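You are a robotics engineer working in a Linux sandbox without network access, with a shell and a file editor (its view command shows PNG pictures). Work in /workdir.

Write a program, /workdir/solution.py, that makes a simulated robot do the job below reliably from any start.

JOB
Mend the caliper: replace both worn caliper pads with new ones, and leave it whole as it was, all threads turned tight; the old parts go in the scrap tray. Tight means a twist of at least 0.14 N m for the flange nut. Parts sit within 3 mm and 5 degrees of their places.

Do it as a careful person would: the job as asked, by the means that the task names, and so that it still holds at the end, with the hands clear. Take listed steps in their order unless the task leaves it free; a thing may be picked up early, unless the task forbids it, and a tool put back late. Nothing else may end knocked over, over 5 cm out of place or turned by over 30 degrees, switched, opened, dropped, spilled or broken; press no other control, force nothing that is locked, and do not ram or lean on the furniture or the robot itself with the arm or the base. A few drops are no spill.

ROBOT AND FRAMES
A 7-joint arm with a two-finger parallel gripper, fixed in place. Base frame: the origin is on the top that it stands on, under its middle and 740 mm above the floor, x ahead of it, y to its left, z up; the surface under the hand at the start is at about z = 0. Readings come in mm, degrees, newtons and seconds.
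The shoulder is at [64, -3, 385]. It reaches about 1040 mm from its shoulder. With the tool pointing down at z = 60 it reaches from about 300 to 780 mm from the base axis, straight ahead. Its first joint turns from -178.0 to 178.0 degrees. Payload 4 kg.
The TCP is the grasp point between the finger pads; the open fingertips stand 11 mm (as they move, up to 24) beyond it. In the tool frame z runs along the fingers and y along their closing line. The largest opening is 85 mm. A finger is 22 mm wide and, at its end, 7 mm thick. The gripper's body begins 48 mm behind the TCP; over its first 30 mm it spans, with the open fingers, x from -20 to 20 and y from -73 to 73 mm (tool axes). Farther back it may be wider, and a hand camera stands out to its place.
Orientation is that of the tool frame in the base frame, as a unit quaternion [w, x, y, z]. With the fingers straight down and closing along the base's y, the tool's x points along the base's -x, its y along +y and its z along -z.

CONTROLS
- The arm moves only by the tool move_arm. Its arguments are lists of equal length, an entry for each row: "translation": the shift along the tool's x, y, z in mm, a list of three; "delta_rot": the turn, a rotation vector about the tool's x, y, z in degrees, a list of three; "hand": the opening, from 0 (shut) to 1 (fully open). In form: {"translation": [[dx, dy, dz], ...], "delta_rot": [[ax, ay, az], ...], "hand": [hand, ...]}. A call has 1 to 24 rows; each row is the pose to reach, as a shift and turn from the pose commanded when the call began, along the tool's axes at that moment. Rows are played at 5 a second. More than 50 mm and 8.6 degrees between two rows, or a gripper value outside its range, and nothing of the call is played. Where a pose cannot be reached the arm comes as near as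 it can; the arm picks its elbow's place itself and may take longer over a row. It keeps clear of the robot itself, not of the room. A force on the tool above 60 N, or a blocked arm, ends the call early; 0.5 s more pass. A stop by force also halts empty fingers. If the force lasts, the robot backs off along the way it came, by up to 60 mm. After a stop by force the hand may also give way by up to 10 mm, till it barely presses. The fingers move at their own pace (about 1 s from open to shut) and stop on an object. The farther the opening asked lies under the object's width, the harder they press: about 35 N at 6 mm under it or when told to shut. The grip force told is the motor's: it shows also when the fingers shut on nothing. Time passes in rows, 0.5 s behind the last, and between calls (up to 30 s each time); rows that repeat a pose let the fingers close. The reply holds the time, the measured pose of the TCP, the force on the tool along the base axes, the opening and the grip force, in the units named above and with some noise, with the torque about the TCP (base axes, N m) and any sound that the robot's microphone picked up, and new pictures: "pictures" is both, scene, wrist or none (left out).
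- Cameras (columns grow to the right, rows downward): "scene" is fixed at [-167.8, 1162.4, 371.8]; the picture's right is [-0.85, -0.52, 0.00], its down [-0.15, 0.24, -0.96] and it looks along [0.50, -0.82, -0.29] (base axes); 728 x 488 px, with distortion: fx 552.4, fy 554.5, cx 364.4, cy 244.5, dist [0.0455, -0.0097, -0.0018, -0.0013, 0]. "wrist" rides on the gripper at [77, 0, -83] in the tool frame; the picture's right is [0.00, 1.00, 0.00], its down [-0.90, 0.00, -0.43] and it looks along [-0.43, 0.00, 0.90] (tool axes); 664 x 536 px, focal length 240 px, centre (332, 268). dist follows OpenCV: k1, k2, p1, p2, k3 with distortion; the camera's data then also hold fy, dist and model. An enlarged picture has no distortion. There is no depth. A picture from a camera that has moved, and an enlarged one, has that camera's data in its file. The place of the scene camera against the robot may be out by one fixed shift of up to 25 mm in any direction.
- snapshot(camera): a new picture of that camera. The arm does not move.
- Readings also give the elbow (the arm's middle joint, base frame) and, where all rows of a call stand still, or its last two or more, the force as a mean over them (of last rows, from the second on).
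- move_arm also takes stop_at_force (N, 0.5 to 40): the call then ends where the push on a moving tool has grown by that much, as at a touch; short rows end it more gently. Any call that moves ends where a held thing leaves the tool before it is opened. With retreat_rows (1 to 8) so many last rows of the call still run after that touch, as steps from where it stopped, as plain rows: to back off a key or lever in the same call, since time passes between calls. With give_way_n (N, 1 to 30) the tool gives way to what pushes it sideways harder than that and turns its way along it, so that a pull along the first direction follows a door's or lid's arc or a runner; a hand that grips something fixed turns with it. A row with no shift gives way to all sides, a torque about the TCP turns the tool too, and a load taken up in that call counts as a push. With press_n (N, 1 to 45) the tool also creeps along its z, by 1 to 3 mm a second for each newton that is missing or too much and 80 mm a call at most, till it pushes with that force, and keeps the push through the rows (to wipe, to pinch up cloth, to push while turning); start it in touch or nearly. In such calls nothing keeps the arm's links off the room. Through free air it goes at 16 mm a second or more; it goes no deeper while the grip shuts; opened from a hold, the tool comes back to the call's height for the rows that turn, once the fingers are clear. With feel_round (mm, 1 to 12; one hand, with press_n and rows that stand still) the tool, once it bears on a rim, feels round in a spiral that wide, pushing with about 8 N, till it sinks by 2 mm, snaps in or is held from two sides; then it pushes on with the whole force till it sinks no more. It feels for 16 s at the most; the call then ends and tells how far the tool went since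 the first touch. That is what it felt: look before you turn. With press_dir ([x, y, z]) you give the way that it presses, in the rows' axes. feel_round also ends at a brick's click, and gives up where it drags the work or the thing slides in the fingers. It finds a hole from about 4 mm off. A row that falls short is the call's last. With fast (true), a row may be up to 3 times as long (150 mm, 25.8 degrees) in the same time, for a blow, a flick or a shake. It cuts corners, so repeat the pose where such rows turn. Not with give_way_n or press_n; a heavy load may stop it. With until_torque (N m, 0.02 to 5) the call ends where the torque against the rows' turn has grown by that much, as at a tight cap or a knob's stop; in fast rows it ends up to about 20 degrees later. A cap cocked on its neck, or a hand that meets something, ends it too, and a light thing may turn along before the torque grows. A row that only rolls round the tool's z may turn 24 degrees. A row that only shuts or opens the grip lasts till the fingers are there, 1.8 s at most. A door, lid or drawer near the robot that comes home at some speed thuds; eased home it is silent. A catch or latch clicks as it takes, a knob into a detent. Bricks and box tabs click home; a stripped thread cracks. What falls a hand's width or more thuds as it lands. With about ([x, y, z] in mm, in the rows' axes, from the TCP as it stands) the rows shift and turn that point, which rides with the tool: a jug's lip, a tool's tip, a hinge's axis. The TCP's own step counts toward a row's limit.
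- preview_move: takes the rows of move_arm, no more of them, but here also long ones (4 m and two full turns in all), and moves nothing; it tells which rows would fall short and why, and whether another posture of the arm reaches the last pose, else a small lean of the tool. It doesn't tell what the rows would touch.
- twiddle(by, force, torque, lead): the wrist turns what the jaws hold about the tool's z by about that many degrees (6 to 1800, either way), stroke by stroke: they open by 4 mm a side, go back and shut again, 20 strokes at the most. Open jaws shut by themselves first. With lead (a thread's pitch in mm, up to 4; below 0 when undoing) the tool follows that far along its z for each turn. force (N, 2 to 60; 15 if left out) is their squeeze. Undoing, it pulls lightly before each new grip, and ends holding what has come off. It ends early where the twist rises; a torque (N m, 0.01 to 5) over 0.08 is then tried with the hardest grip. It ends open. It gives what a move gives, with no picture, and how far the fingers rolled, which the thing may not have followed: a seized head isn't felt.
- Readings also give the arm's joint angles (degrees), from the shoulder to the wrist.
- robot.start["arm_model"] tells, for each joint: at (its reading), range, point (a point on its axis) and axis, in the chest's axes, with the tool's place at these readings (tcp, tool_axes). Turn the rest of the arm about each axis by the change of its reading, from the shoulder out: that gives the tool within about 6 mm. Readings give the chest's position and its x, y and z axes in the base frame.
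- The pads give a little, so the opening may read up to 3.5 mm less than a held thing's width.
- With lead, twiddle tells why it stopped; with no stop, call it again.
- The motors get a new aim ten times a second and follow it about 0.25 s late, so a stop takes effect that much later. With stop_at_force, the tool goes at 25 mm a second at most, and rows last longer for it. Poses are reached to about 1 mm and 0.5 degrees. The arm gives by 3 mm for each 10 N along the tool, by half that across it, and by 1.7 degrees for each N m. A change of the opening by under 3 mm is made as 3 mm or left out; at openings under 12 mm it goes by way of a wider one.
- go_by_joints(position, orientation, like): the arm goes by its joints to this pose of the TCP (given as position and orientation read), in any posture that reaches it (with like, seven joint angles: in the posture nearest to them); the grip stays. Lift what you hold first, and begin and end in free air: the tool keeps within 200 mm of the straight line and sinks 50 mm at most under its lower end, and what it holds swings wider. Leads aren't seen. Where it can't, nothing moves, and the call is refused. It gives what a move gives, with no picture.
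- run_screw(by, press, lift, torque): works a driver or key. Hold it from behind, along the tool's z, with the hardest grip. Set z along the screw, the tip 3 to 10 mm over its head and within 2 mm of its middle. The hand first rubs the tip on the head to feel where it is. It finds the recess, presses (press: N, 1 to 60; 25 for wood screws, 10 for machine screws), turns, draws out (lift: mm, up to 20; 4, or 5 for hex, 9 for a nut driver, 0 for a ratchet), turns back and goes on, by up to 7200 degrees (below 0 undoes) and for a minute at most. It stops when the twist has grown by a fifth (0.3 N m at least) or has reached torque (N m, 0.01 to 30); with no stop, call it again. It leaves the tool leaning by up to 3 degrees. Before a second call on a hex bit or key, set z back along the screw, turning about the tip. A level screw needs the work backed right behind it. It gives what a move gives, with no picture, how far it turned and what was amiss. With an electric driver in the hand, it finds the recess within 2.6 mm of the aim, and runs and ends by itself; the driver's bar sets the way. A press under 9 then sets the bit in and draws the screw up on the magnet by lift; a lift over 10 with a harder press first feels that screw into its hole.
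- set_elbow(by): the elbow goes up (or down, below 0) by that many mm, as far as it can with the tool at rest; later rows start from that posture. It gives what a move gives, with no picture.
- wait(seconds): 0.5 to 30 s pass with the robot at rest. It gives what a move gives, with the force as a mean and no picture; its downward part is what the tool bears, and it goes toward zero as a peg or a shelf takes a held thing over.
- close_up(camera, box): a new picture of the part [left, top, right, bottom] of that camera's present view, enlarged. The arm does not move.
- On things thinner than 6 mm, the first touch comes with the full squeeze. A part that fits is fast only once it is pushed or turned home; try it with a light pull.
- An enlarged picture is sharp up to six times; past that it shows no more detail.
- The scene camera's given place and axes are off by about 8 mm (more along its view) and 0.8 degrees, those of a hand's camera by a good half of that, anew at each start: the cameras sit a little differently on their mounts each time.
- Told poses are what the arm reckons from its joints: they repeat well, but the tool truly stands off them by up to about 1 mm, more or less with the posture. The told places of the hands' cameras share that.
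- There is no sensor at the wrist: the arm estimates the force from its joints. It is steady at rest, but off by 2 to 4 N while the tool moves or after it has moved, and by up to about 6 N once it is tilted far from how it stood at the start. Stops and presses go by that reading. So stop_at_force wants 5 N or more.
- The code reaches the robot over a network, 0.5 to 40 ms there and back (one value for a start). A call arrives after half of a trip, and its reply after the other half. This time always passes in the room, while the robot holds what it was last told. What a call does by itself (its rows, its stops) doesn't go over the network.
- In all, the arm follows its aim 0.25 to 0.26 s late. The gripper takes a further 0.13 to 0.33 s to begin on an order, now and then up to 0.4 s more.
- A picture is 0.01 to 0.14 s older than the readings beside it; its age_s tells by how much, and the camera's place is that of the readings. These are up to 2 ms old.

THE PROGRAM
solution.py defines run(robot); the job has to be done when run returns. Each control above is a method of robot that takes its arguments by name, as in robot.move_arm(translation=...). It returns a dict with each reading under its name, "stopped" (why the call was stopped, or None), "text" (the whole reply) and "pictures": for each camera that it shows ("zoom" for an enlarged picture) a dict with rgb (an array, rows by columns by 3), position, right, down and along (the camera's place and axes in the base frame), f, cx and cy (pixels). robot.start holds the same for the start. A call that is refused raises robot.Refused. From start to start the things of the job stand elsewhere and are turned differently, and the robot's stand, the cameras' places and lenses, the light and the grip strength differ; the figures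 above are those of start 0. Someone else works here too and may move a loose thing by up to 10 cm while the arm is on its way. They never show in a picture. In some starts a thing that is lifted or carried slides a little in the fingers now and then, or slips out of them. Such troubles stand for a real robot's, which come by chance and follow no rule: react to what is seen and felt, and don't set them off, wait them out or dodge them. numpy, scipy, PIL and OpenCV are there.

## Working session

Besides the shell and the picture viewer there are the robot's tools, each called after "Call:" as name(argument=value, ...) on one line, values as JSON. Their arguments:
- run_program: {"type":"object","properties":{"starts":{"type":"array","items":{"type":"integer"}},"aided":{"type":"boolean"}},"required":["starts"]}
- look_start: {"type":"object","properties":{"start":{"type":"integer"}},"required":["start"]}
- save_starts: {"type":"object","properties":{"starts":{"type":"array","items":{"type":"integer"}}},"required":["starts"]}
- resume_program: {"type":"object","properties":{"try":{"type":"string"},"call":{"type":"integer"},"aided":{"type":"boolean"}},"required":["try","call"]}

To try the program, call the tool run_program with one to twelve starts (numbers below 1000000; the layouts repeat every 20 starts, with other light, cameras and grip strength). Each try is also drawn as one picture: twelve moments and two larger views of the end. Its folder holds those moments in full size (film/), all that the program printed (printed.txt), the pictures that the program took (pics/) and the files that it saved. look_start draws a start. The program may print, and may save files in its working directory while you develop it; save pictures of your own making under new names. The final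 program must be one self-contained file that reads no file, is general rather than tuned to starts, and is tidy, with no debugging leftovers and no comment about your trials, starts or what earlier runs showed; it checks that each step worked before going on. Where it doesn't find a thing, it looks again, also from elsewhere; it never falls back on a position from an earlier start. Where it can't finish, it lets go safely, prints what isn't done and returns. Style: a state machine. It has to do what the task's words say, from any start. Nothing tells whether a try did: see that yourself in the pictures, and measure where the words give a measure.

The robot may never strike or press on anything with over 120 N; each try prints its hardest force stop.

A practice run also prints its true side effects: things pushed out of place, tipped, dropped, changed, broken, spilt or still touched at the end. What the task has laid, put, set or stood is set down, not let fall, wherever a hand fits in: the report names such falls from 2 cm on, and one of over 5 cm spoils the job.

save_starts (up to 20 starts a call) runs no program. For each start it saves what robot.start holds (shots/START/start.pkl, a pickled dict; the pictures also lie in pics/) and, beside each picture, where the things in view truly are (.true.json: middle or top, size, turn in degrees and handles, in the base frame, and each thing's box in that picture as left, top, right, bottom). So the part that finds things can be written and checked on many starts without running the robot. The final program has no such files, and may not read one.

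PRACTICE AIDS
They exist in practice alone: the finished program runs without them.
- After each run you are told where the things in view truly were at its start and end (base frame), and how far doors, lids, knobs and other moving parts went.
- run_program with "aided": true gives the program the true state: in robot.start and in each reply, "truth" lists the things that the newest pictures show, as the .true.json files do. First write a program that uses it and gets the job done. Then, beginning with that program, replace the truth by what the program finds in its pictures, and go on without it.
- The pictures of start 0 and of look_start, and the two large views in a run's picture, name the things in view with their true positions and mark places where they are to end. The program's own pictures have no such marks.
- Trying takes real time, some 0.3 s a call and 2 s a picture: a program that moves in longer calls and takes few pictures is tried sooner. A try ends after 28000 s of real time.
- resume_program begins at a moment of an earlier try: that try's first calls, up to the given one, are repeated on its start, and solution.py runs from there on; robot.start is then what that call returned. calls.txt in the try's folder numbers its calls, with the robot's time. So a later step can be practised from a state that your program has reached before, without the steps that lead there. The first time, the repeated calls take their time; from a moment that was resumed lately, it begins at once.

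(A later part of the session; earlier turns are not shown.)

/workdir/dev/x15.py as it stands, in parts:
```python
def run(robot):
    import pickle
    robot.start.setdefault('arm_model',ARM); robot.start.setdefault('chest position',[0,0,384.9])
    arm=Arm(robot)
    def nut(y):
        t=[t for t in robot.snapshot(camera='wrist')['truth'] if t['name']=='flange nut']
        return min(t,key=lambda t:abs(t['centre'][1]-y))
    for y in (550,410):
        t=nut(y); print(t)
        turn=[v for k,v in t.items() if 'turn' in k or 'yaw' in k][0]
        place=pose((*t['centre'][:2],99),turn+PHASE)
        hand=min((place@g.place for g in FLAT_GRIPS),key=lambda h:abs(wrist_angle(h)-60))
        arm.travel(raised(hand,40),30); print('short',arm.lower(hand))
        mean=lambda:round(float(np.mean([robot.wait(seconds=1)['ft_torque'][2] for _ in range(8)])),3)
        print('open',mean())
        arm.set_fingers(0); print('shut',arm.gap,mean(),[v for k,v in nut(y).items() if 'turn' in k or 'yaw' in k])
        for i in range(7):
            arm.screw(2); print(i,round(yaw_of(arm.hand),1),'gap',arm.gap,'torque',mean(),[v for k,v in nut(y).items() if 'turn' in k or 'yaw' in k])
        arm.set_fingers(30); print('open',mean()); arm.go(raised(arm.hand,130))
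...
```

```bash
cd /workdir && head -c 900 shots/0/pics/000_wrist.true.json; echo; grep -h -E "fit nut|== " runs/069_start121/log.txt | head -8;  grep -h -E "fit nut|== " runs/069_start121/log.txt | tail -2
```

```text
{"time_s": 0.0, "things": [{"name": "pad retainer", "centre": [275.0, 480.0, 92.0], "size": [166.0, 26.0, 14.0], "yaw": -90.0, "tilt": 0, "foot_top_z": [85.0, 99.0], "box": [341, 157, 473, 179]}, {"name": "new caliper pad", "centre": [236.0, 250.0, 45.0], "size": [110.0, 16.0, 66.0], "yaw": -90.0, "tilt": 0, "foot_top_z": [12.0, 78.0], "box": [192, 126, 279, 142]}, {"name": "new caliper pad", "centre": [311.0, 250.0, 45.0], "size": [110.0, 16.0, 66.0], "yaw": -90.0, "tilt": 0, "foot_top_z": [12.0, 78.0], "box": [204, 183, 283, 197]}, {"name": "flange nut", "centre": [275.0, 550.0, 104.0], "size": [22.0, 22.0, 11.0], "yaw": -90.0, "tilt": 0, "foot_top_z": [99.0, 110.0], "box": [453, 159, 475, 178]}, {"name": "flange nut", "centre": [275.0, 410.0, 104.0], "size": [22.0, 22.0, 11.0], "yaw": -90.0, "tilt": 0, "foot_top_z": [99.0, 110.0], "box": [343, 159, 361, 178]}, {"name": "worn caliper p
0 == FIND_CALIPER
36 == CALIBRATE
62 == SURVEY
68 == UNDO_NUT
87   fit nut pic 25 0.68 [ -0.2 -69.9  87.1  29.9  -0.   -0. ] err [ 0.6 -0.7  0.3] tilt 0
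185   fit nut pic 26 0.72 [  0.3 -69.4  96.   29.4  -0.   -0. ] err [ 0.  -0.3  0.3] tilt 0
195   fit nut pic 27 0.54 [  0.1 -69.9  95.9  88.2  -0.   -0. ] err [-0.1 -0.7  0.1] tilt 0
209   fit nut pic 28 0.70 in hand [   0.3    0.   -26.6 -150.     0.7    0.4] err [ 0.7 -1.   0.4] tilt 0
620   fit nut pic 56 0.52 in hand [  0.7   0.  -28.1  90.   -0.   -1.1] err [ 0.1 -1.6 -0.6] tilt 1
629   fit nut pic 58 0.57 [  0.1 -69.9  96.3 -59.6  -0.    0. ] err [ 0.9 -0.8  0.6] tilt 0
```

Call:
resume_program(try="070_start1035", call=485, aided=true)

```text
start 1035: the program crashed; ended at 1000 s after 1 calls; force stops 0; side effects: none; picture: runs/071_start1035/film.png
truly, at the start (base frame, mm): pad retainer middle [275.0, 480.0, 92.0], turned -90.0 degrees; new caliper pad middle [236.0, 250.0, 45.0], turned -90.0 degrees; new caliper pad middle [311.0, 250.0, 45.0], turned -90.0 degrees; flange nut middle [275.0, 550.0, 104.0], turned -90.0 degrees; flange nut middle [275.0, 410.0, 104.0], turned -90.0 degrees; worn caliper pad middle [256.0, 480.0, 73.0], turned -90.0 degrees; worn caliper pad middle [294.0, 480.0, 73.0], turned 90.0 degrees; scrap top [275.0, 730.0, 16.0], turned -90.0 degrees; brake caliper middle [275.0, 480.0, 63.0], turned -90.0 degrees; caliper board middle [305.0, 480.0, 13.0], turned -90.0 degrees; caliper leaflet middle [577.0, 454.0, 133.0], turned -91.0 degrees
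truly, at the end (base frame, mm): pad retainer middle [275.0, 480.0, 92.0], turned -90.0 degrees; new caliper pad middle [260.0, 480.0, 73.0], turned -90.0 degrees; new caliper pad middle [290.0, 480.0, 73.0], turned 90.0 degrees; flange nut middle [275.0, 550.0, 104.0], turned 31.0 degrees; flange nut middle [274.0, 410.0, 104.0], turned 31.0 degrees; worn caliper pad middle [275.0, 772.0, 20.0], turned 180.0 degrees; worn caliper pad middle [275.0, 697.0, 20.0], turned 1.0 degrees; scrap top [275.0, 730.0, 16.0], turned -90.0 degrees; brake caliper middle [275.0, 480.0, 63.0], turned -90.0 degrees; caliper board middle [305.0, 480.0, 13.0], turned -90.0 degrees; caliper leaflet middle [577.0, 454.0, 133.0], turned -91.0 degrees; scrap tray middle [275.0, 730.0, 27.0], turned -90.0 degrees
{'name': 'flange nut', 'centre': [275.0, 550.0, 104.0], 'size': [22.0, 22.0, 11.0], 'yaw': 31.0, 'tilt': 0, 'foot_top_z': [99.0, 110.0]}
Traceback (most recent call last):
  File "solution.py", line 1554, in run
    arm.travel(raised(hand,40),30); print('short',arm.lower(hand))
    ~~~~~~~~~~^^^^^^^^^^^^^^^^^^^^
  File "solution.py", line 664, in travel
    points = np.vstack([[(0, 0, -25)], *load])
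                       ^^^^^^^^^^^^^^^^^^^^^^
TypeError: Value after * must be an iterable, not int
```

```bash
cd /workdir && sed -i 's/arm.travel(raised(hand,40),30)/arm.travel(raised(hand,40),opening=30)/' dev/x15.py && cat dev/prog.py dev/x15.py > solution.py
```

```text
(no output)
```

Call:
resume_program(try="070_start1035", call=485, aided=true)

```text
start 1035: the program ran to its end; ended at 1281 s after 206 calls; force stops 0; side effects: none; picture: runs/072_start1035/film.png
truly, at the start (base frame, mm): pad retainer middle [275.0, 480.0, 92.0], turned -90.0 degrees; new caliper pad middle [236.0, 250.0, 45.0], turned -90.0 degrees; new caliper pad middle [311.0, 250.0, 45.0], turned -90.0 degrees; flange nut middle [275.0, 550.0, 104.0], turned -90.0 degrees; flange nut middle [275.0, 410.0, 104.0], turned -90.0 degrees; worn caliper pad middle [256.0, 480.0, 73.0], turned -90.0 degrees; worn caliper pad middle [294.0, 480.0, 73.0], turned 90.0 degrees; scrap top [275.0, 730.0, 16.0], turned -90.0 degrees; brake caliper middle [275.0, 480.0, 63.0], turned -90.0 degrees; caliper board middle [305.0, 480.0, 13.0], turned -90.0 degrees; caliper leaflet middle [577.0, 454.0, 133.0], turned -91.0 degrees
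truly, at the end (base frame, mm): pad retainer middle [276.0, 481.0, 92.0], turned -91.0 degrees; new caliper pad middle [261.0, 480.0, 73.0], turned -91.0 degrees; new caliper pad middle [291.0, 481.0, 73.0], turned 89.0 degrees; flange nut middle [277.0, 550.0, 104.0], turned 22.0 degrees; flange nut middle [275.0, 410.0, 104.0], turned 22.0 degrees; worn caliper pad middle [276.0, 773.0, 20.0], turned 180.0 degrees; worn caliper pad middle [276.0, 698.0, 20.0], turned 1.0 degrees; scrap top [276.0, 730.0, 16.0], turned -90.0 degrees; brake caliper middle [276.0, 480.0, 63.0], turned -91.0 degrees; caliper board middle [305.0, 480.0, 13.0], turned -90.0 degrees; caliper leaflet middle [577.0, 454.0, 133.0], turned -91.0 degrees; scrap tray middle [276.0, 730.0, 27.0], turned -90.0 degrees
{'name': 'flange nut', 'centre': [275.0, 550.0, 104.0], 'size': [22.0, 22.0, 11.0], 'yaw': 31.0, 'tilt': 0, 'foot_top_z': [99.0, 110.0]}
short -0.13618484362042693
open 0.041
shut 16.8 0.09 [31.0]
0 -60.4 gap 17.3 torque 0.216 [31.0]
1 -62.1 gap 17.3 torque 0.418 [30.0]
2 -63.8 gap 17.6 torque 0.279 [28.0]
3 -65.9 gap 17.6 torque 0.299 [27.0]
4 -68.1 gap 17.6 torque 0.372 [25.0]
5 -70.2 gap 17.6 torque 0.343 [24.0]
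6 -71.9 gap 17.6 torque 0.3 [23.0]
open -0.004
{'name': 'flange nut', 'centre': [275.0, 410.0, 104.0], 'size': [22.0, 22.0, 11.0], 'yaw': 31.0, 'tilt': 0, 'foot_top_z': [99.0, 110.0]}
short -0.3361848436204298
open 0.115
shut 16.8 -0.161 [31.0]
0 -60.5 gap 17.3 torque -0.06 [30.0]
1 -62.2 gap 17.3 torque 0.058 [29.0]
2 -64.0 gap 17.6 torque 0.151 [28.0]
3 -66.3 gap 17.6 torque 0.208 [26.0]
4 -68.2 gap 17.6 torque 0.345 [25.0]
5 -70.1 gap 17.6 torque 0.309 [23.0]
6 -72.4 gap 17.9 torque 0.319 [22.0]
open -0.144
```

```bash
cd /workdir && tail -1 runs/070_start1039/calls.txt && sed -i 's/for _ in range(8)\]/for _ in range(24)]/; s/robot.wait(seconds=1)/robot.wait(seconds=2)/; s/for i in range(7):/for i in range(6):/; s/arm.screw(2)/arm.screw(1.5)/' dev/x15.py && cat dev/prog.py dev/x15.py > solution.py; grep -n "mean=" dev/x15.py
```

```text
487 1077.0 s move_arm
15:        mean=lambda:round(float(np.mean([robot.wait(seconds=2)['ft_torque'][2] for _ in range(24)])),3)
```

Call:
resume_program(try="070_start1039", call=487, aided=true)

```text
start 1039: the program ran to its end; ended at 2193 s after 474 calls; force stops 0; side effects: none; picture: runs/073_start1039/film.png
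truly, at the start (base frame, mm): pad retainer middle [275.0, 480.0, 92.0], turned -90.0 degrees; new caliper pad middle [235.0, 250.0, 45.0], turned -90.0 degrees; new caliper pad middle [310.0, 250.0, 45.0], turned -90.0 degrees; flange nut middle [275.0, 550.0, 104.0], turned -90.0 degrees; flange nut middle [275.0, 410.0, 104.0], turned -90.0 degrees; worn caliper pad middle [256.0, 480.0, 73.0], turned -90.0 degrees; worn caliper pad middle [294.0, 480.0, 73.0], turned 90.0 degrees; scrap top [275.0, 730.0, 16.0], turned -90.0 degrees
truly, at the end (base frame, mm): pad retainer middle [275.0, 481.0, 92.0], turned -91.0 degrees; new caliper pad middle [289.0, 480.0, 73.0], turned 89.0 degrees; new caliper pad middle [260.0, 481.0, 73.0], turned -91.0 degrees; flange nut middle [276.0, 550.0, 104.0], turned 33.0 degrees; flange nut middle [273.0, 410.0, 104.0], turned 32.0 degrees; worn caliper pad middle [274.0, 770.0, 20.0], turned -180.0 degrees; worn caliper pad middle [274.0, 698.0, 20.0], turned 0.0 degrees; scrap top [275.0, 730.0, 16.0], turned -90.0 degrees; brake caliper middle [274.0, 480.0, 63.0], turned -91.0 degrees; caliper board middle [305.0, 480.0, 13.0], turned -90.0 degrees; caliper leaflet middle [580.0, 480.0, 133.0], turned -90.0 degrees; scrap tray middle [275.0, 730.0, 27.0], turned -90.0 degrees
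{'name': 'flange nut', 'centre': [275.0, 550.0, 104.0], 'size': [22.0, 22.0, 11.0], 'yaw': 40.0, 'tilt': 0, 'foot_top_z': [99.0, 110.0]}
short 0.06381515637957591
open 0.22
shut 16.8 0.195 [40.0]
0 -51.1 gap 17.2 torque 0.227 [40.0]
1 -52.4 gap 17.2 torque 0.228 [39.0]
2 -53.7 gap 17.2 torque 0.307 [37.0]
3 -55.4 gap 17.2 torque 0.384 [36.0]
4 -56.7 gap 17.2 torque 0.437 [34.0]
5 -58.4 gap 17.2 torque 0.39 [33.0]
open 0.224
{'name': 'flange nut', 'centre': [273.0, 410.0, 104.0], 'size': [22.0, 22.0, 11.0], 'yaw': 39.0, 'tilt': 0, 'foot_top_z': [99.0, 110.0]}
short -0.7361848436204355
open 0.07
shut 16.8 0.114 [39.0]
0 -52.1 gap 17.2 torque 0.252 [39.0]
1 -53.4 gap 17.2 torque 0.335 [37.0]
2 -54.9 gap 17.2 torque 0.333 [36.0]
3 -56.5 gap 17.2 torque 0.349 [35.0]
4 -57.7 gap 17.2 torque 0.374 [33.0]
5 -59.7 gap 17.2 torque 0.399 [32.0]
open 0.232
```

```bash
cd /workdir && cp /tmp/solution_070.py solution.py && cat dev/x5.py; ls runs/*/out.txt 2>/dev/null; grep -l -i -E "torque|twist" runs/*/printed.txt runs/*/log.txt runs/*/out.txt 2>/dev/null | head -30; grep -l twiddle dev/*.py
```

```text
def run(robot):
    robot.start['arm_model']={'at': [50.83, 25.26, -6.03, 84.99, 2.73, 69.9, 122.78], 'range': [[-175.0, 175.0], [-126.0, 126.0], [-175.0, 175.0], [2.0, 145.0], [-175.0, 175.0], [-117.0, 117.0], [-175.0, 175.0]], 'point': [[60.0, 0.0, -128.3], [64.2, -3.4, 0.0], [125.8, 62.2, 190.3], [177.2, 135.3, 380.9], [277.8, 303.4, 309.5], [331.5, 387.2, 273.1], [331.4, 387.3, 105.7]], 'axis': [[0.0, 0.0, 1.0], [-0.7753, 0.6316, 0.0], [-0.2695, -0.3308, -0.9044], [-0.831, 0.5544, 0.0448], [-0.5083, -0.7897, 0.3437], [-0.8409, 0.5413, 0.0001], [0.0001, 0.0, 1.0]], 'slides': [False, False, False, False, False, False, False], 'tcp': [331.4, 387.3, -36.4], 'tool_axes': [[-1.0, -0.0002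, 0.0001], [-0.0002, 1.0, 0.0], [-0.0001, 0.0, -1.0]]}
    job=Job(_Proxy(robot)); _J[0]=job; arm=job.arm; arm.opening=0; h=arm.hand
    def say(t): _print(t,_six(inv(h)@arm.hand)[:4],arm.reading['wrist_force'],arm.reading['ft_torque'],arm.gap,arm.reading['gripper_force'],[(np.round(t['centre'],2).tolist(),t.get('yaw',t.get('turn'))) for t in robot.snapshot(camera='wrist').get('truth',[]) if 'nut' in t['name']][:2])
    say('closed')
    for turn in (0,2,5,10,20,45):
        arm.go(h@pose(yaw=turn)); say(f'turn {turn}')
        stuck=arm.go(raised(arm.hand,8),step=4,stop_at_force=12); say(f'  pulled, stuck={stuck}')
        if not stuck: break
runs/010_start3/out.txt
runs/010_start8/out.txt
runs/011_start2/out.txt
runs/011_start8/out.txt
runs/002_start0/printed.txt
runs/003_start0/printed.txt
runs/004_start0/printed.txt
runs/007_start0/printed.txt
runs/009_start1/printed.txt
runs/009_start3/printed.txt
runs/009_start5/printed.txt
runs/009_start6/printed.txt
runs/009_start7/printed.txt
runs/019_start17/printed.txt
runs/040_start1018/printed.txt
runs/041_start1013/printed.txt
runs/042_start1013/printed.txt
runs/072_start1035/printed.txt
runs/073_start1039/printed.txt
runs/028_start44/log.txt
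runs/031_start44/log.txt
runs/032_start64/log.txt
runs/032_start66/log.txt
runs/039_start1011/log.txt
runs/039_start1013/log.txt
runs/039_start1018/log.txt
runs/045_start1013/log.txt
runs/051_start128/log.txt
runs/053_start153/log.txt
runs/054_start149/log.txt
runs/054_start153/log.txt
runs/055_start173/log.txt
runs/057_start161/log.txt
runs/058_start179/log.txt
dev/e2.py
dev/e3.py
dev/e4.py
dev/e6.py
dev/e7.py
```

```bash
cd /workdir && for r in 007_start0 009_start1 009_start3; do echo "== $r"; cut -c1-260 runs/$r/printed.txt | head -40; done; echo; cut -c1-200 runs/011_start8/out.txt | head -60; cat dev/e7.py | tail -30
```

```text
== 007_start0
grip ret t 383.3 p [395.7, 530.6, 42.4] e [-0.3  0.6  0.9] a [-90.   0.   0.] [ 0.1 -0.1 -0.1] F [1.7, -0.5, 0.8] T [0.05, 0.23, 0.05] gap 22.1 gf 34.9 q7 30.4 
    pad retainer [([275.0, 481.0, 136.0], -90.0, 0)]
over t 387.7 p [274.5, 509.6, 145.5] e [-0.5  0.6 -0.5] a [-90.   0.   0.] [ 0.2  0.  -0.1] F [1.4, -0.5, -3.4] T [0.01, -0.01, 0.08] gap 22.1 gf 34.7 q7 20.9 
    pad retainer [([275.0, 480.0, 122.0], -90.0, 0)]
seat t 391.0 p [274.9, 509.8, 115.0] e [0. 0. 0.] a [-89.9   0.    0.2] [-0.  0. -0.] F [1.6, -0.8, -4.7] T [0.09, 0.16, 0.3] gap 22.1 gf 34.9 q7 20.6 stopped in row 13: the force on the tool changed by as much as was ask
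    pad retainer [([275.0, 481.0, 92.0], -90.0, 0)]
    pad retainer [([275.0, 481.0, 92.0], -90.0, 0)]
grip nut t 400.3 p [385.4, 330.7, 38.5] e [ 0.4 -0.3  0. ] a [-90.   0.   0.] [ 0.2  0.  -0.2] F [3.3, -0.8, 0.5] T [-0.02, 0.37, 0.08] gap 16.7 gf 34.7 q7 39.7 
    flange nut [([385.0, 380.0, 18.0], -120.0, 0), ([275.0, 410.0, 149.0], -120.0, 0)]
over t 405.2 p [274.9, 410.3, 146.3] e [-0.1  0.3  0.3] a [-90.   0.   0.] [ 0.2  0.  -0.2] F [1.5, -0.4, -2.5] T [-0.17, 0.14, 0.04] gap 16.7 gf 34.8 q7 24.7 
    flange nut [([385.0, 380.0, 18.0], -120.0, 0), ([275.0, 410.0, 125.0], -120.0, 0)]
on stud t 407.6 p [275.0, 409.8, 134.4] e [0. 0. 0.] a [-89.8   0.    0.2] [-0. -0.  0.] F [1.6, 0.2, -0.4] T [-0.19, 0.08, 0.02] gap 16.7 gf 34.7 q7 24.6 stopped in row 9: the force on the tool changed by as much as was aske
    flange nut [([385.0, 380.0, 18.0], -120.0, 0), ([275.0, 410.0, 113.0], -120.0, 0)]
tw t 457.3 p [275.0, 410.1, 131.3] e [0. 0. 0.] a [-2.702e+02 -2.000e-01 -0.000e+00] [ 0. -0. -0.] F [3.2, 1.1, -0.7] T [-0.31, 0.19, 0.01] gap 25.8 gf 0.1 q7 -121.0  fingers rolled: 720.0 strokes: 5
None
    flange nut [([385.0, 380.0, 18.0], -120.0, 0), ([275.0, 410.0, 110.0], -120.0, 0)]
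tw t 516.4 p [274.8, 409.4, 128.8] e [0. 0. 0.] a [-2.698e+02 -2.000e-01  4.000e-01] [-0.  0.  0.] F [2.7, 0.3, -2.6] T [-0.16, 0.31, -0.03] gap 25.8 gf 0.0 q7 -122.3  fingers rolled: 720.0 strokes: 5
None
    flange nut [([385.0, 380.0, 18.0], -120.0, 0), ([275.0, 410.0, 107.0], -120.0, 0)]
tw t 575.8 p [274.5, 409.8, 127.5] e [0. 0. 0.] a [-269.6   -0.6    0.8] [ 0. -0. -0.] F [2.3, -0.8, 0.1] T [0.01, 0.29, 0.07] gap 25.8 gf 0.1 q7 -122.1  fingers rolled: 720.0 strokes: 5
None
    flange nut [([385.0, 380.0, 18.0], -120.0, 0), ([275.0, 410.0, 104.0], -119.0, 0)]
tw t 588.5 p [274.8, 410.2, 127.3] e [0. 0. 0.] a [-290.4   -0.8    0.6] [-0.  0.  0.] F [3.7, 0.6, -0.2] T [-0.24, 0.48, 0.15] gap 25.8 gf 0.1 q7 -138.6 the twist at the wrist rose to the torque asked for fingers rolled: 12.0 strokes: 2
the twist at the wrist rose to the torque asked for
    flange nut [([385.0, 380.0, 18.0], -120.0, 0), ([275.0, 410.0, 104.0], -141.0, 0)]
    flange nut [([385.0, 380.0, 18.0], -120.0, 0), ([275.0, 410.0, 104.0], -141.0, 0)]
grip nut t 601.5 p [384.8, 379.8, 38.7] e [-0.2 -0.2  0.2] a [-90.   0.   0.] [-0.1 -0.1 -0.2] F [1.5, -0.4, -2.4] T [-0.05, 0.08, 0.25] gap 16.7 gf 35.0 q7 24.0 
    flange nut [([275.0, 550.0, 149.0], -120.0, 0), ([275.0, 410.0, 104.0], -141.0, 0)]
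over t 607.0 p [274.5, 550.2, 145.3] e [-0.5  0.2 -0.7] a [-90.   0.   0.] [-0.1 -0.2 -0.2] F [1.1, 0.6, -0.1] T [-0.19, 0.06, 0.05] gap 16.7 gf 34.9 q7 11.8 
    flange nut [([275.0, 550.0, 124.0], -120.0, 0), ([275.0, 410.0, 104.0], -141.0, 0)]
on stud t 609.9 p [274.9, 549.9, 134.8] e [0. 0. 0.] a [-89.8  -0.1  -0.1] [ 0.  0. -0.] F [2.0, 1.4, -1.2] T [-0.3, 0.28, 0.06] gap 16.7 gf 34.5 q7 11.6 stopped in row 12: the force on the tool changed by as much as was ask
    flange nut [([275.0, 550.0, 113.0], -120.0, 0), ([275.0, 410.0, 104.0], -141.0, 0)]
pressturn t 615.2 p [274.9, 549.5, 133.9] e [0. 0. 0.] a [-2.696e+02 -2.000e-01  0.000e+00] [-0. -0.  0.] F [-1.3, -2.5, 6.3] T [-0.02, -0.24, 0.21] gap 16.7 gf 34.9 q7 -138.4 
    flange nut [([275.0, 550.0, 113.0], 61.0, 0), ([275.0, 410.0, 104.0], -141.0, 0)]
grip t 623.0 p [275.2, 550.0, 133.4] e [ 0.3  0.5 -0.5] a [30.  0.  0.] [ 0.1 -0.2  0.5] F [2.5, -2.5, 6.7] T [-0.11, 0.3, -0.07] gap 17.3 gf 21.5 q7 109.0 
turn t 626.1 p [275.3, 549.5, 133.0] e [0. 0. 0.] a [-66.9  -0.1   0.2] [ 0. -0.  0.] F [1.9, -0.5, -1.0] T [-0.13, 0.04, 0.06] gap 16.7 gf 34.5 q7 37.0 stopped in row 5: the torque grew by the amount asked; the commanded p
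    flange nut [([275.0, 550.0, 112.0], -37.0, 0), ([275.0, 410.0, 104.0], -141.0, 0)]
w t 627.1 p [275.3, 549.5, 133.0] e [0. 0. 0.] a [-66.9  -0.1   0.2] [-0.  -0.  -0.1] F [2.0, -0.3, -1.4] T [-0.12, 0.05, 0.09] gap 16.7 gf 35.1 q7 37.1 
more t 628.1 p [275.3, 549.5, 133.0] e [0. 0. 0.] a [-69.9  -0.1   0.2] [-0.  -0.  -0.4] F [1.3, 0.0, -2.2] T [-0.08, -0.08, 0.06] gap 16.7 gf 34.8 q7 34.9 
more t 629.0 p [275.3, 549.5, 133.0] e [0. 0. 0.] a [-72.9  -0.1   0.2] [-0.  -0.  -0.3] F [2.4, -0.6, -1.3] T [0.07, 0.22, 0.07] gap 16.7 gf 35.1 q7 32.2 
== 009_start1
tw t 79.6 p [275.0, 360.1, 129.7] a [70.1, -0.3, 0.1] F [-0.6, -1.3, 0.3] Tz -0.08 gap 26.1 gf 0.0  fingers rolled: -850.0 strokes: 5
tw t 149.2 p [275.2, 360.1, 132.2] a [89.8, -0.4, -0.1] F [-1.6, -0.8, -0.3] Tz -0.03 gap 26.1 gf 0.0  fingers rolled: -740.0 strokes: 5
tw t 215.7 p [275.0, 360.1, 139.7] a [90.0, 0.1, -0.1] F [-1.6, -0.3, -1.0] Tz -0.02 gap 16.8 gf 31.3 it has come off its thread and is still held fingers rolled: -720.0 strokes: 5
nut_up t 216.6 in hand [ 0.5  0.6 20.5] tilt 0 gap 16.8
nut_low t 222.8 in hand [ 0.7 -0.5 20.5] tilt 1 gap 16.8
touch t 225.0 p [386.8, 280.0, 38.3] a [-89.7, 0.0, -0.0] F [-1.5, -1.5, 1.1] Tz -0.04 gap 16.8 gf 31.6 stopped in row 8: the force on the tool changed by as much as was asked; the commanded pos
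tw t 296.9 p [274.8, 500.1, 128.8] a [69.6, -0.1, 0.5] F [-1.5, 0.2, 0.8] Tz 0.06 gap 26.1 gf 0.0  fingers rolled: -850.0 strokes: 5
tw t 367.2 p [274.8, 499.9, 131.7] a [89.5, -0.2, 0.8] F [-0.4, 0.3, -0.1] Tz -0.01 gap 26.1 gf 0.1  fingers rolled: -740.0 strokes: 5
tw t 434.6 p [274.7, 500.7, 139.7] a [88.9, -0.2, 0.1] F [-1.7, -0.6, -0.9] Tz -0.05 gap 17.2 gf 31.3 it has come off its thread and is still held fingers rolled: -720.0 strokes: 5
nut_up t 435.5 in hand [ 0.7  0.1 21.3] tilt 1 gap 17.2
nut_low t 441.8 in hand [ 0.1 -0.6 21.7] tilt 1 gap 16.8
touch t 443.9 p [387.4, 330.6, 38.6] a [-89.8, 0.0, -0.0] F [-1.8, 0.4, 0.0] Tz 0.06 gap 16.8 gf 31.6 stopped in row 8: the force on the tool changed by as much as was asked; the commanded pos
ret_up t 454.8 in hand [-28.8   0.   22.5] tilt 0 gap 22.1
ret_low t 457.2 in hand [-27.9  -1.   27.2] tilt 7 gap 22.1
touch t 459.0 p [395.0, 479.9, 51.7] a [-89.8, 0.2, 0.1] F [-1.0, -0.6, -2.3] Tz 0.01 gap 22.1 gf 31.8 stopped in row 6: the force on the tool changed by as much as was asked; the commanded pos
worn_up t 474.5 in hand [19.3  0.6 42.9] tilt 0 gap 28.1
worn_low t 479.1 in hand [17.1 -0.3 43.7] tilt 65 gap 28.1
down t 482.9 p [275.4, 691.5, 42.1] a [-90.2, 27.1, -0.0] F [-0.7, 1.2, 1.8] Tz 0.09 gap 28.1 gf 32.1 
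[([275.0, 729.0, 20.0], 180.0, 90), ([294.0, 430.0, 73.0], 90.0, 0)]
worn_up t 498.9 in hand [18.1  0.4 37.5] tilt 0 gap 28.1
worn_low t 503.7 in hand [17.9 -0.3 37.5] tilt 68 gap 28.1
down t 507.4 p [275.7, 624.2, 42.7] a [-90.0, 27.3, -0.0] F [-0.5, -0.4, 4.2] Tz 0.12 gap 28.1 gf 31.9 
[([275.0, 729.0, 20.0], 180.0, 90), ([275.0, 658.0, 20.0], 0.0, 90)]
new_up t 523.0 in hand [-0.5  4.9 40.4] tilt 0 gap 5.0
new_over t 525.8 in hand [-0.4  5.6 40.3] tilt 0 gap 5.0
insert t 530.6 p [255.1, 430.6, 113.4] a [-90.0, 0.0, -0.0] F [-0.9, -0.2, -1.4] Tz 0.14 gap 5.0 gf 30.1 stopped in row 21: the force on the tool changed by as much as was asked; the commanded po
[([260.0, 430.0, 73.0], -90.0, 0), ([310.0, 200.0, 45.0], -90.0, 0)]
new_up t 546.3 in hand [ 0.2 -5.3 39.8] tilt 0 gap 5.0
new_over t 552.5 in hand [-0.  -6.2 39.6] tilt 0 gap 5.0
insert t 557.3 p [295.7, 430.5, 113.2] a [-90.0, -0.2, -0.1] F [-1.7, -0.7, -2.1] Tz 0.08 gap 5.0 gf 30.2 stopped in row 21: the force on the tool changed by as much as was asked; the commanded po
[([260.0, 430.0, 73.0], -90.0, 0), ([290.0, 431.0, 73.0], 90.0, 0)]
ret_up2 t 567.2 in hand [-29.4   0.   22.9] tilt 1 gap 22.1
ret_over t 569.5 in hand [-28.7  -0.1  22.7] tilt 1 gap 22.1
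seat t 573.1 p [275.7, 458.8, 114.8] a [-90.2, 0.2, 0.1] F [-0.9, -1.4, -2.4] Tz -0.02 gap 22.1 gf 32.0 stopped in row 15: the force on the tool changed by as much as was asked; the commanded po
[([275.0, 430.0, 92.0], -90.0, 0)]
nut_up2 t 585.7 in hand [ 0.4  0.  21.3] tilt 1 gap 16.8
nut_over t 587.9 in hand [ 0.9  0.2 22. ] tilt 1 gap 16.8
on stud t 591.0 p [275.4, 359.4, 135.4] a [-89.9, -0.1, 0.2] F [-1.7, -1.4, 0.8] Tz 0.08 gap 16.8 gf 32.2 stopped in row 13: the force on the tool changed by as much as was asked; the commanded po
tw t 654.9 p [276.0, 360.4, 132.2] a [-339.9, -0.6, -0.4] F [-1.2, -1.0, -0.2] Tz 0.13 gap 26.4 gf 0.0  fingers rolled: 970.0 strokes: 6
tw t 714.9 p [274.8, 359.9, 130.1] a [-340.0, -0.9, 0.0] F [-1.6, -1.7, 0.2] Tz 0.01 gap 26.1 gf 0.2  fingers rolled: 720.0 strokes: 5
== 009_start3
tw t 80.5 p [225.0, 410.7, 129.5] a [70.2, -0.2, 0.3] F [0.0, -2.0, -2.7] Tz 0.01 gap 26.4 gf 0.0  fingers rolled: -850.0 strokes: 5
tw t 149.6 p [224.9, 410.5, 132.8] a [100.3, -0.7, 0.5] F [-1.2, -0.6, -0.8] Tz -0.09 gap 26.4 gf 0.1  fingers rolled: -750.0 strokes: 5
tw t 216.3 p [225.4, 409.8, 140.9] a [100.3, -1.1, 0.1] F [-0.3, -1.6, -3.2] Tz -0.31 gap 16.8 gf 31.0 it has come off its thread and is still held fingers rolled: -720.0 strokes: 5
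nut_up t 217.2 in hand [-0.2  0.2 22.3] tilt 2 gap 16.8
nut_low t 223.7 in hand [-0.  -0.1 21.6] tilt 1 gap 16.8
touch t 225.9 p [337.2, 329.7, 39.7] a [-89.7, -0.2, 0.2] F [0.7, -0.6, -0.4] Tz 0.21 gap 16.8 gf 31.1 stopped in row 8: the force on the tool changed by as much as was asked; the commanded pos
tw t 299.4 p [225.1, 550.3, 129.8] a [69.5, 0.0, -0.2] F [0.5, -1.5, -1.2] Tz 0.16 gap 26.4 gf 0.0  fingers rolled: -850.0 strokes: 5
tw t 368.8 p [224.9, 550.0, 132.7] a [89.4, -0.2, 0.5] F [0.6, -1.6, -1.0] Tz -0.19 gap 26.4 gf 0.0  fingers rolled: -740.0 strokes: 5
tw t 436.5 p [224.8, 549.9, 141.1] a [89.1, -0.5, 0.3] F [-1.4, -0.3, -2.4] Tz -0.27 gap 16.8 gf 30.5 it has come off its thread and is still held fingers rolled: -720.0 strokes: 5
nut_up t 437.5 in hand [ 0.1  0.2 22.8] tilt 1 gap 16.8
nut_low t 443.8 in hand [-0.2 -0.2 22.1] tilt 1 gap 16.8
touch t 445.9 p [336.5, 379.8, 40.1] a [-89.8, 0.1, 0.1] F [-2.2, -1.8, -0.8] Tz 0.04 gap 16.8 gf 30.4 stopped in row 8: the force on the tool changed by as much as was asked; the commanded pos
ret_up t 457.7 in hand [-28.9   0.3  23.6] tilt 0 gap 22.1
ret_low t 460.4 in hand [-28.3  -0.1  23.5] tilt 0 gap 22.1
touch t 462.8 p [345.1, 529.8, 42.7] a [-89.8, -0.2, 0.0] F [0.1, -0.6, -3.7] Tz 0.07 gap 22.1 gf 30.6 stopped in row 10: the force on the tool changed by as much as was asked; the commanded po
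worn_up t 478.9 in hand [16.4 -0.6 39.5] tilt 0 gap 28.1
worn_low t 483.7 in hand [15.5 -0.2 40.2] tilt 69 gap 28.1
down t 487.5 p [225.6, 741.5, 43.5] a [-90.0, 27.4, 0.1] F [-0.3, -0.9, 1.6] Tz -0.04 gap 28.1 gf 30.6 
[([225.0, 775.0, 20.0], -180.0, 90), ([244.0, 480.0, 73.0], 90.0, 0)]
worn_up t 504.4 in hand [18.5  0.6 37.9] tilt 0 gap 28.1
worn_low t 509.3 in hand [17.4 -0.2 37.5] tilt 69 gap 28.1
down t 512.8 p [225.1, 674.3, 53.3] a [-90.0, 27.3, -0.0] F [0.5, -0.7, -3.2] Tz -0.22 gap 28.1 gf 31.1 stopped in row 15: the force on the tool changed by as much as was asked; the commanded po
[([225.0, 775.0, 20.0], -180.0, 90), ([225.0, 706.0, 20.0], 0.0, 90)]
new_up t 526.8 in hand [-0.2  6.  40.6] tilt 0 gap 4.8
new_over t 529.7 in hand [-0.2  5.1 40.5] tilt 0 gap 4.8
insert t 534.6 p [204.6, 479.9, 113.2] a [-89.7, -0.1, -0.1] F [0.4, -0.4, -3.7] Tz -0.03 gap 4.8 gf 29.5 stopped in row 22: the force on the tool changed by as much as was asked; the commanded po
[([210.0, 480.0, 73.0], -90.0, 0), ([261.0, 250.0, 45.0], -90.0, 0)]
new_up t 550.7 in hand [-0.6 -5.1 39.5] tilt 0 gap 4.8
new_over t 556.8 in hand [-1.  -5.1 39.4] tilt 0 gap 4.8
insert t 561.8 p [245.5, 481.1, 112.5] a [-90.0, 0.1, 0.1] F [0.1, -0.2, -5.4] Tz 0.09 gap 4.8 gf 29.2 stopped in row 22: the force on the tool changed by as much as was asked; the commanded po
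[([210.0, 480.0, 73.0], -90.0, 0), ([240.0, 480.0, 73.0], 90.0, 0)]
ret_up2 t 571.9 in hand [-28.7   0.   22.2] tilt 0 gap 25.7
ret_over t 574.2 in hand [-29.   -0.   21.7] tilt 0 gap 25.7
seat t 577.9 p [224.8, 509.5, 113.8] a [-89.8, 0.1, -0.1] F [0.6, -0.6, -4.0] Tz 0.24 gap 25.7 gf 30.7 stopped in row 15: the force on the tool changed by as much as was asked; the commanded po
[([225.0, 481.0, 92.0], -90.0, 0)]
nut_up2 t 589.6 in hand [-0.4 -0.  21.3] tilt 0 gap 16.8
nut_over t 591.9 in hand [ 0.2  0.  21.7] tilt 0 gap 16.8
on stud t 595.3 p [225.4, 410.0, 134.8] a [-90.1, -0.1, 0.1] F [1.1, 0.8, 0.0] Tz 0.0 gap 16.8 gf 30.6 stopped in row 14: the force on the tool changed by as much as was asked; the commanded po
tw t 659.1 p [225.6, 410.5, 132.1] a [-319.8, -0.3, -0.2] F [0.4, -0.9, -2.3] Tz 0.1 gap 26.4 gf 0.2  fingers rolled: 950.0 strokes: 6
tw t 718.9 p [225.1, 410.5, 129.3] a [-320.1, -0.6, 0.2] F [-0.1, -1.3, 0.2] Tz -0.04 gap 26.4 gf 0.1  fingers rolled: 720.0 strokes: 5

open -120.23 -120.25 -0.01 28.1 0.1 False
open 0.5 [0.0, -0.01, -0.01, -0.04, -0.02, -0.01, -0.02, -0.02, -0.02, -0.02]
open 3 [-0.02, -0.04, -0.02, -0.01, -0.02, -0.02]
clock: 40.0
position: [275.1, 459.5, 126.1]
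orientation: [0.0, 0.867, 0.498, 0.0]
wrist_force: [-0.7, 2.1, 0.2]
mean force: [-0.6, 2.02, 0.2]
ft_torque: [-0.34, -0.02, -0.04]
finger_gap: 28.1
gripper_force: 0.1
joint angles: [73.5, 46.7, 14.2, 93.8, -15.7, 41.5, 8.1]
elbow: [152.0, 292.9, 671.8]
chest position: [-0.1, 0.1, 384.9]
chest axes: [[1.0, 0.0, 0.0], [0.0, 1.0, 0.0], [0.0, 0.0, 1.0]]
shut -120.23 -120.1 0.01 16.8 20.9 False
shut 3 [0.0, 0.0, -0.03]
cw -125.23 -124.56 0.1 16.8 21.1 False
 3 [0.05, 0.05, 0.04]
nut ([275.0, 460.0, 104.0], -95.0, 0)
cw -130.23 -129.59 0.2 16.8 20.7 False
 3 [0.12, 0.13, 0.15]
nut ([275.0, 460.0, 104.0], -100.0, 0)
cw -135.23 -134.46 0.26 17.1 20.2 False
 3 [0.21, 0.14, 0.19]
nut ([275.0, 460.0, 104.0], -104.0, 0)
cw -140.23 -139.61 0.26 17.7 21.0 False
 3 [0.14, 0.13, 0.17]
nut ([275.0, 460.0, 104.0], -106.0, 0)
cw -145.23 -144.62 0.13 18.0 20.9 False
 3 [0.08, 0.06, 0.07]
nut ([275.0, 460.0, 104.0], -107.0, 0)
cw -150.23 -149.62 0.11 18.8 20.4 False
 3 [0.06, 0.17, 0.12]
nut ([275.0, 460.0, 104.0], -107.0, 0)
cw -155.23 -154.46 0.19 19.1 20.7 False
 3 [0.17, 0.15, 0.2]
nut ([275.0, 460.0, 104.0], -107.0, 0)
cw -160.23 -159.72 0.08 19.1 20.9 False
 3 [-0.06, -0.03, -0.06]
nut ([275.0, 460.0, 104.0], -107.0, 0)
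cw -165.23 -164.71 0.01 19.7 20.4 False
 3 [-0.14, -0.14, -0.01]
nut ([275.0, 460.0, 104.0], -107.0, 0)
cam -285.23 -285.28 0.05 19.7 20.7 False
nut ([275.0, 460.0, 104.0], -108.0, 0)
open -285.23 -284.79 0.05 27.5 0.1 False
open 3 [0.07, 0.06, 0.06]
nut ([275.0, 460.0, 104.0], -108.0, 0)
    for k,(sx,dx,y0) in enumerate(((-39.5,-20.5,-90),(35.5,20.5,-270))):
        a.goto(V(0,0,200)-45*tool([-90,0,0])[:,0],[-90],hand=20,hold=1); look('cal_open',V(0,0,60),(140,220,110))
        P,py,_=find('new_rack','new caliper pad',V(sx,-230,45),(40,130,76),[y0],170,ahead=40,hand=20)
        y=y0+py+90; P=P+5.5*np.array([np.sin(np.radians(py)),-np.cos(np.radians(py)),0]); P[2]=0
        a.goto(P+[0,0,110],[y]); a.goto(P+[0,0,85],step=6,hold=1,stop_at_force=10)
        a.goto(hand=0); a.goto(P+[0,0,110],step=5); a.goto(P+[0,0,190]); held('new_up','new caliper pad',[0,0,40],(26,120,76))
        a.goto(V(dx,0,190),[-90]); a.goto(V(dx,0,168),hold=1); d=held('new_over','new caliper pad',[0,0,40],(26,120,76))
        a.goto(V(dx,-d[0],104),step=3,stop_at_force=8); a.show('insert')
        a.goto(hand=16); a.goto(V(dx,0,190)); print(things(look('new_in',V(0,0,90),(60,130,40)),'new caliper pad'))
    P,py,_=find('ret_board','pad retainer',V(120,21,19),(50,190,20),[-90],150,ahead=20,hand=34)
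    P=P*[1,1,0]-29*np.array([np.cos(np.radians(py)),np.sin(np.radians(py)),0])
    a.goto(P+[0,0,70],[py]); a.goto(P+[0,0,41.5], step=8, hold=1, stop_at_force=10); a.goto(hand=0)
    a.goto(P+[0,0,160]); held('ret_up2','pad retainer',[-29,0,22],(40,180,24))
    a.goto(V(0,29,160),[-90]); a.goto(V(0,29,150), hold=1); d=held('ret_over','pad retainer',[-29,0,22],(40,180,24))
    a.goto(V(0,-d[0],108), step=3, stop_at_force=7); a.show('seat')
    a.goto(hand=30); a.goto(V(0,29,200)); print(things(look('ret_seated',V(0,0,92),(40,180,30)),'pad retainer'))
    for k,sy in enumerate((-70,70)):
        P,py,_=find('nut_board','flange nut',parks[k]+[0,0,18],(44,44,20),[-90],130,ahead=60,hand=30)
        P[2]=0; y=(py+30+120)%60-120
        a.goto(P+[0,0,70],[y]); a.goto(P+[0,0,38.5], step=8, hold=1, stop_at_force=10); a.goto(hand=0)
        a.goto(P+[0,0,165]); held('nut_up2','flange nut',[0,0,22],(36,36,24))
        a.goto(V(0,sy,165),[-90]); a.goto(V(0,sy,149),hold=1); d=held('nut_over','flange nut',[0,0,22],(36,36,24))
        a.goto(V(0,sy,126), step=1.5, stop_at_force=6); a.show('on stud')
        for i in range(6):
            a.last = robot.twiddle(by=1800, lead=1.5, force=30, torque=0.3); a.sync(); a.show('tw'); a.hand=a.last['finger_gap']
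            if a.last['stopped']: break
        a.goto(V(0,sy,165)); print(things(look('nut_tight',V(0,sy,104),(40,40,20)),'flange nut'))
    a.goto(V(60,0,300),[0],hand=85); snap('end')
    print('real', time.time()-t0)
```

```bash
cd /workdir && for r in 040_start1018 041_start1013 042_start1013; do echo "== $r"; cut -c1-200 runs/$r/printed.txt | head -24; done; cut -c1-160 runs/011_start2/out.txt | grep -v -E "^(clock|position|orient|wrist|mean|ft_|finger|gripper|joint|elbow|chest)" | head -45;  cut -c1-160 runs/010_start3/out.txt | head -50; grep -h gaps runs/05[5-8]*/log.txt | tail -12
```

```text
== 040_start1018
start 0 [-25. 487. 323.   0.] [96 29 -6 83  3 68 77] [ 45 205 752]
unwind by joints FAILED the arm was blocked (arm near the robot's body); the commanded pose is 3 [ -8. 475. 334. -11.] [92 28 -9 84  4 70 68] [ 60 196 757]
w135 4 [190. 408. 390.  27.] [ 62  18 -13  88   4  74 131] [125 112 785]
w45 8 [190. 408. 390. -63.] [74 18  3 88 -1 74 46] [100 121 786]
w-45 11 [ 190.  408.  390. -153.] [ 85  18  18  89  -6  74 -39] [ 76 129 785]
w-135 14 [190. 408. 390. 117.] [  90   18   24   90   -7   74 -128] [ 67 130 785]
elbow 15 [190. 408. 390. 118.] [  90   18   24   90   -7   74 -128] [ 67 130 785]
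clock: 15.2
position: [190.1, 407.9, 390.3]
orientation: [-0.003, 0.855, -0.519, 0.001]
wrist_force: [0.2, -1.2, -0.3]
ft_torque: [0.17, 0.02, -0.02]
finger_gap
on 17 [258. 526. 299. 111.] [  80   40   21   70  -14   72 -129] [112 266 707]
w135 26 [190. 409. 390.  27.] [ 40  24 -47  88  18  76 118] [192 102 771]
w45 29 [190. 408. 390. -63.] [ 53  20 -28  88   9  75  36] [150 108 781]
w-45 32 [ 190.  408.  390. -153.] [ 64  18 -11  89   3  74 -48] [120 112 786]
w-135 35 [190. 408. 390. 117.] [  76   17    4   89   -1   74 -134] [ 96 121 786]
joints 36 [190. 408. 390. 117.] [  71   18   -2   88    1   74 -136] [107 118 786]
on 38 [257. 526. 299. 111.] [  69   39    0   70    0   71 -138] [159 247 711]
w135 47 [190. 409. 390.  27.] [ 29  36 -76  87  35  84 102] [279 109 727]
w45 50 [190. 408. 389. -63.] [ 38  25 -51  88  20  77  26] [200 101 768]
w-45 53 [ 190.  407.  391. -153.] [ 50  20 -30  88  10  75 -55] [155 105 781]
w-135 57 [190. 408. 390. 118.] [  63   18  -12   88    4   74 -138] [123 113 785]
== 041_start1013
clock: 476.0
position: [186.9, 200.7, 212.6]
orientation: [0.002, 0.934, 0.001, -0.358]
wrist_force: [-1.0, 1.4, -3.1]
ft_torque: [-0.32, -0.1, 0.05]
finger_gap: 28.0
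gripper_force: 36.5
joint angles: [55.9, 40.3, 35.8, 118.0, -35.2, 76.5, 5.3]
elbow: [220.0, 224.0, 703.1]
joints allow a turn about the tool's z of: [220.0, -300.0]
chest position: [0.1, -0.0, 384.6]
chest axes: [[1.0, 0.0, 0.0], [0.0, 1.0, 0.0], [0.0, 0.0, 1.0]]
stops so far: 2
== 042_start1013
clock: 483.4
position: [213.6, 321.8, 212.0]
orientation: [0.021, -0.002, 1.0, -0.002]
wrist_force: [-1.0, 1.1, -2.2]
ft_torque: [-0.19, -0.34, 0.03]
finger_gap: 28.0
gripper_force: 36.5
joint angles: [97.6, 26.7, 42.2, 121.3, -24.6, 39.7, 140.6]
elbow: [41.0, 192.0, 759.1]
out of reach, approached as far as the arm can: row 8 (row 8: the arm would meet the robot's body; short by 13.0 mm and 5.0 degrees)
joints allow a turn about the tool's z of: [0.0, 0.0]
chest position: [0.1, -0.0, 384.6]
chest axes: [[1.0, 0.0, 0.0], [0.0, 1.0, 0.0], [0.0, 0.0, 1.0]]
stops so far: 2
open -120.23 -120.25 0.0 27.6 0.0 False
open 0.5 [0.01, 0.0, 0.01, 0.01, 0.01, 0.0, 0.0, 0.01, 0.01, 0.01]
open 3 [0.02, 0.01, 0.01, 0.02, 0.02, 0.02]
shut -120.23 -120.25 0.06 16.7 39.8 False
shut 3 [0.05, 0.07, 0.05]
cw -125.23 -124.97 0.04 16.7 39.1 False
 3 [-0.01, -0.01, -0.01]
nut ([275.0, 360.0, 104.0], -95.0, 0)
cw -130.23 -129.69 0.23 16.7 39.9 False
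 3 [0.15, 0.12, 0.18]
nut ([275.0, 360.0, 104.0], -100.0, 0)
cw -135.23 -134.35 0.1 16.7 39.3 False
 3 [-0.03, 0.13, -0.06]
nut ([275.0, 360.0, 104.0], -105.0, 0)
cw -140.23 -139.51 0.42 16.7 39.7 False
 3 [0.22, 0.07, 0.13]
nut ([275.0, 360.0, 104.0], -110.0, 0)
cw -145.23 -144.25 0.43 17.3 39.7 False
 3 [0.24, 0.09, 0.29]
nut ([275.0, 360.0, 104.0], -114.0, 0)
cw -150.23 -149.15 0.53 17.7 39.3 False
 3 [0.25, 0.25, 0.5]
nut ([275.0, 360.0, 104.0], -117.0, 0)
cw -155.23 -154.23 0.65 18.1 39.6 False
 3 [0.29, 0.36, 0.43]
nut ([275.0, 360.0, 104.0], -118.0, 0)
cw -160.23 -159.27 0.46 18.4 40.2 False
 3 [0.29, 0.32, 0.15]
nut ([275.0, 360.0, 104.0], -118.0, 0)
cw -165.23 -164.49 0.4 18.8 39.7 False
 3 [0.26, 0.31, 0.17]
nut ([274.0, 360.0, 104.0], -119.0, 0)
cam -285.23 -284.22 0.4 18.8 39.5 False
nut ([274.0, 360.0, 104.0], -119.0, 0)
open -285.23 -285.28 -0.06 27.6 0.0 False
open 3 [-0.06, -0.07, -0.07]
nut ([274.0, 360.0, 104.0], -119.0, 0)
open -120.05 -120.0 0.08 27.6 0.0 [0.1, 0.6, -2.7] 126.2 False
shut -120.05 -120.0 0.15 16.8 30.9 [-1.1, 1.1, -2.7] 126.3 False
ccw -118.55 -118.56 0.1 16.8 30.9 [-0.3, 0.5, -2.1] 126.3 False
ccw -117.05 -117.07 0.05 16.8 30.9 [0.4, 0.1, -2.3] 126.3 False
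ccw -115.55 -115.48 0.02 16.8 30.6 [0.8, -0.6, -1.6] 126.3 False
ccw -114.05 -113.99 -0.05 16.8 31.0 [0.9, -0.9, -1.3] 126.3 False
ccw -112.55 -112.59 0.15 16.8 31.1 [0.1, -0.6, -0.4] 126.3 False
ccw -111.05 -111.03 0.06 16.8 30.5 [-1.2, -0.8, -0.6] 126.3 False
ccw -109.55 -109.54 -0.05 16.8 30.7 [-0.8, -0.8, -0.7] 126.3 False
ccw -108.05 -107.98 0.12 16.8 30.9 [-0.9, -0.8, -0.5] 126.3 False
ccw -106.55 -106.67 -0.01 16.8 30.7 [-0.3, -0.6, -0.5] 126.3 False
ccw -105.05 -104.95 0.04 16.8 30.5 [0.0, -0.7, -1.1] 126.4 False
ccw -103.55 -103.49 -0.03 16.8 31.3 [0.4, -0.8, -1.0] 126.4 False
ccw -102.05 -102.09 0.05 16.8 30.5 [0.8, -1.0, -2.0] 126.4 False
ccw -100.55 -100.39 -0.02 16.8 30.6 [0.6, -1.5, -2.5] 126.4 False
ccw -99.05 -99.33 -0.13 16.8 30.5 [0.3, -1.3, -1.7] 126.4 False
ccw -97.55 -97.87 -0.06 16.8 31.2 [1.1, -2.0, -1.8] 126.4 False
ccw -87.55 -87.49 0.05 16.8 30.6 [1.6, 0.4, -1.6] 126.4 False
ccw -77.55 -77.66 0.28 16.8 31.2 [-1.1, -1.6, -0.1] 126.5 False
ccw -67.55 -67.41 0.09 16.8 31.2 [-1.1, -2.3, -1.9] 126.5 False
ccw -57.55 -57.49 -0.06 16.8 30.1 [-0.7, -0.6, -0.9] 126.5 False
nut ([225.0, 410.0, 105.0], -27.0, 0)
cw -67.55 -67.57 0.18 16.8 30.4 [-0.2, -1.7, -2.4] 126.5 False
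cw -77.55 -77.25 -0.15 16.8 30.1 [0.1, -0.6, -1.8] 126.5 False
cw -87.55 -87.41 0.06 16.8 30.7 [1.8, -1.1, -1.4] 126.4 False
cw -97.55 -97.38 0.09 16.8 30.2 [-1.2, -0.6, 0.2] 126.4 False
cw -99.05 -98.92 0.1 16.8 30.3 [-1.1, -0.1, 0.0] 126.4 False
cw -100.55 -100.39 0.21 16.8 30.9 [0.2, 0.0, -1.4] 126.4 False
cw -102.05 -102.09 0.1 16.8 30.3 [1.0, -0.8, -0.9] 126.4 False
cw -103.55 -103.56 0.0 16.8 30.3 [0.9, 0.4, -0.7] 126.4 False
cw -105.05 -104.95 0.02 16.8 31.0 [0.6, 0.0, -0.9] 126.4 False
cw -106.55 -106.26 0.22 16.8 30.5 [1.1, 0.1, -1.1] 126.3 False
cw -108.05 -108.14 -0.17 16.8 31.1 [1.0, 0.8, -1.6] 126.3 False
cw -109.55 -109.38 0.0 16.8 30.5 [1.7, 0.7, -0.6] 126.3 False
nut ([225.0, 410.0, 105.0], -79.0, 0)
cw -111.05 -110.94 0.07 16.8 30.8 [1.8, -0.1, -0.6] 126.3 False
cw -112.55 -112.43 0.02 16.8 30.7 [0.9, -0.3, -0.9] 126.3 False
cw -114.05 -113.92 -0.13 16.8 30.9 [-0.8, 0.4, -1.0] 126.3 False
cw -115.55 -115.16 0.17 16.8 30.7 [-1.0, 0.8, -1.2] 126.3 False
cw -117.05 -116.97 0.2 16.8 31.0 [-1.4, 1.5, -0.8] 126.3 False
cw -118.55 -118.41 0.0 16.8 30.3 [-0.4, 0.5, -2.2] 126.3 False
cw -120.05 -119.9 0.17 16.8 30.5 [0.6, -0.6, -2.6] 126.3 False
cw -121.55 -121.33 0.02 16.8 30.4 [-0.3, -1.3, -2.2] 126.3 False
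nut ([225.0, 410.0, 104.0], -91.0, 0)
cw -123.05 -122.61 0.08 16.8 30.1 [-1.3, -1.3, -1.6] 126.3 False
cw -124.55 -124.21 0.05 16.8 30.6 [-0.5, -1.8, -0.9] 126.3 False
cw -126.05 -125.84 0.34 16.8 30.3 [-1.1, -1.5, -0.1] 126.3 False
cw -127.55 -127.18 0.26 16.8 31.4 [-0.7, -1.4, -1.0] 126.3 False
cw -129.05 -128.56 0.12 16.8 30.6 [-0.7, -1.6, -1.2] 126.3 False
cw -130.55 -130.31 0.17 16.8 30.7 [-0.1, -1.0, -0.3] 126.3 False
1167   gaps 16.8 16.8 16.8 16.8 16.8 16.8 16.8 16.8 16.8 16.8 16.8 16.8 16.8 16.8 16.8 16.8
1194   gaps 17.2 18.4
1208   gaps 17.6 18.0 18.4 18.4 18.8
1254   gaps 16.8 17.3 16.8 16.8 16.8 16.8 16.8 16.8 16.8 16.8 16.8 16.8 16.8 16.8 16.8
1282   gaps 17.3 18.9
1295   gaps 17.3 17.6 17.9 18.4
1063   gaps 16.9 17.2 16.9 16.9 16.9 16.9 16.9 16.9 16.9 16.9 16.9 16.9 16.9 16.9
1090   gaps 17.2 19.2
1157   gaps 17.2 17.7 17.9 17.9 18.5
1202   gaps 16.6 16.6 16.6 16.6 16.6 16.6 16.6 16.6 16.6 16.6 16.6 16.6 16.6 16.6 16.6
1230   gaps 17.3 18.2
1244   gaps 17.3 17.6 17.9 18.2 18.9
```

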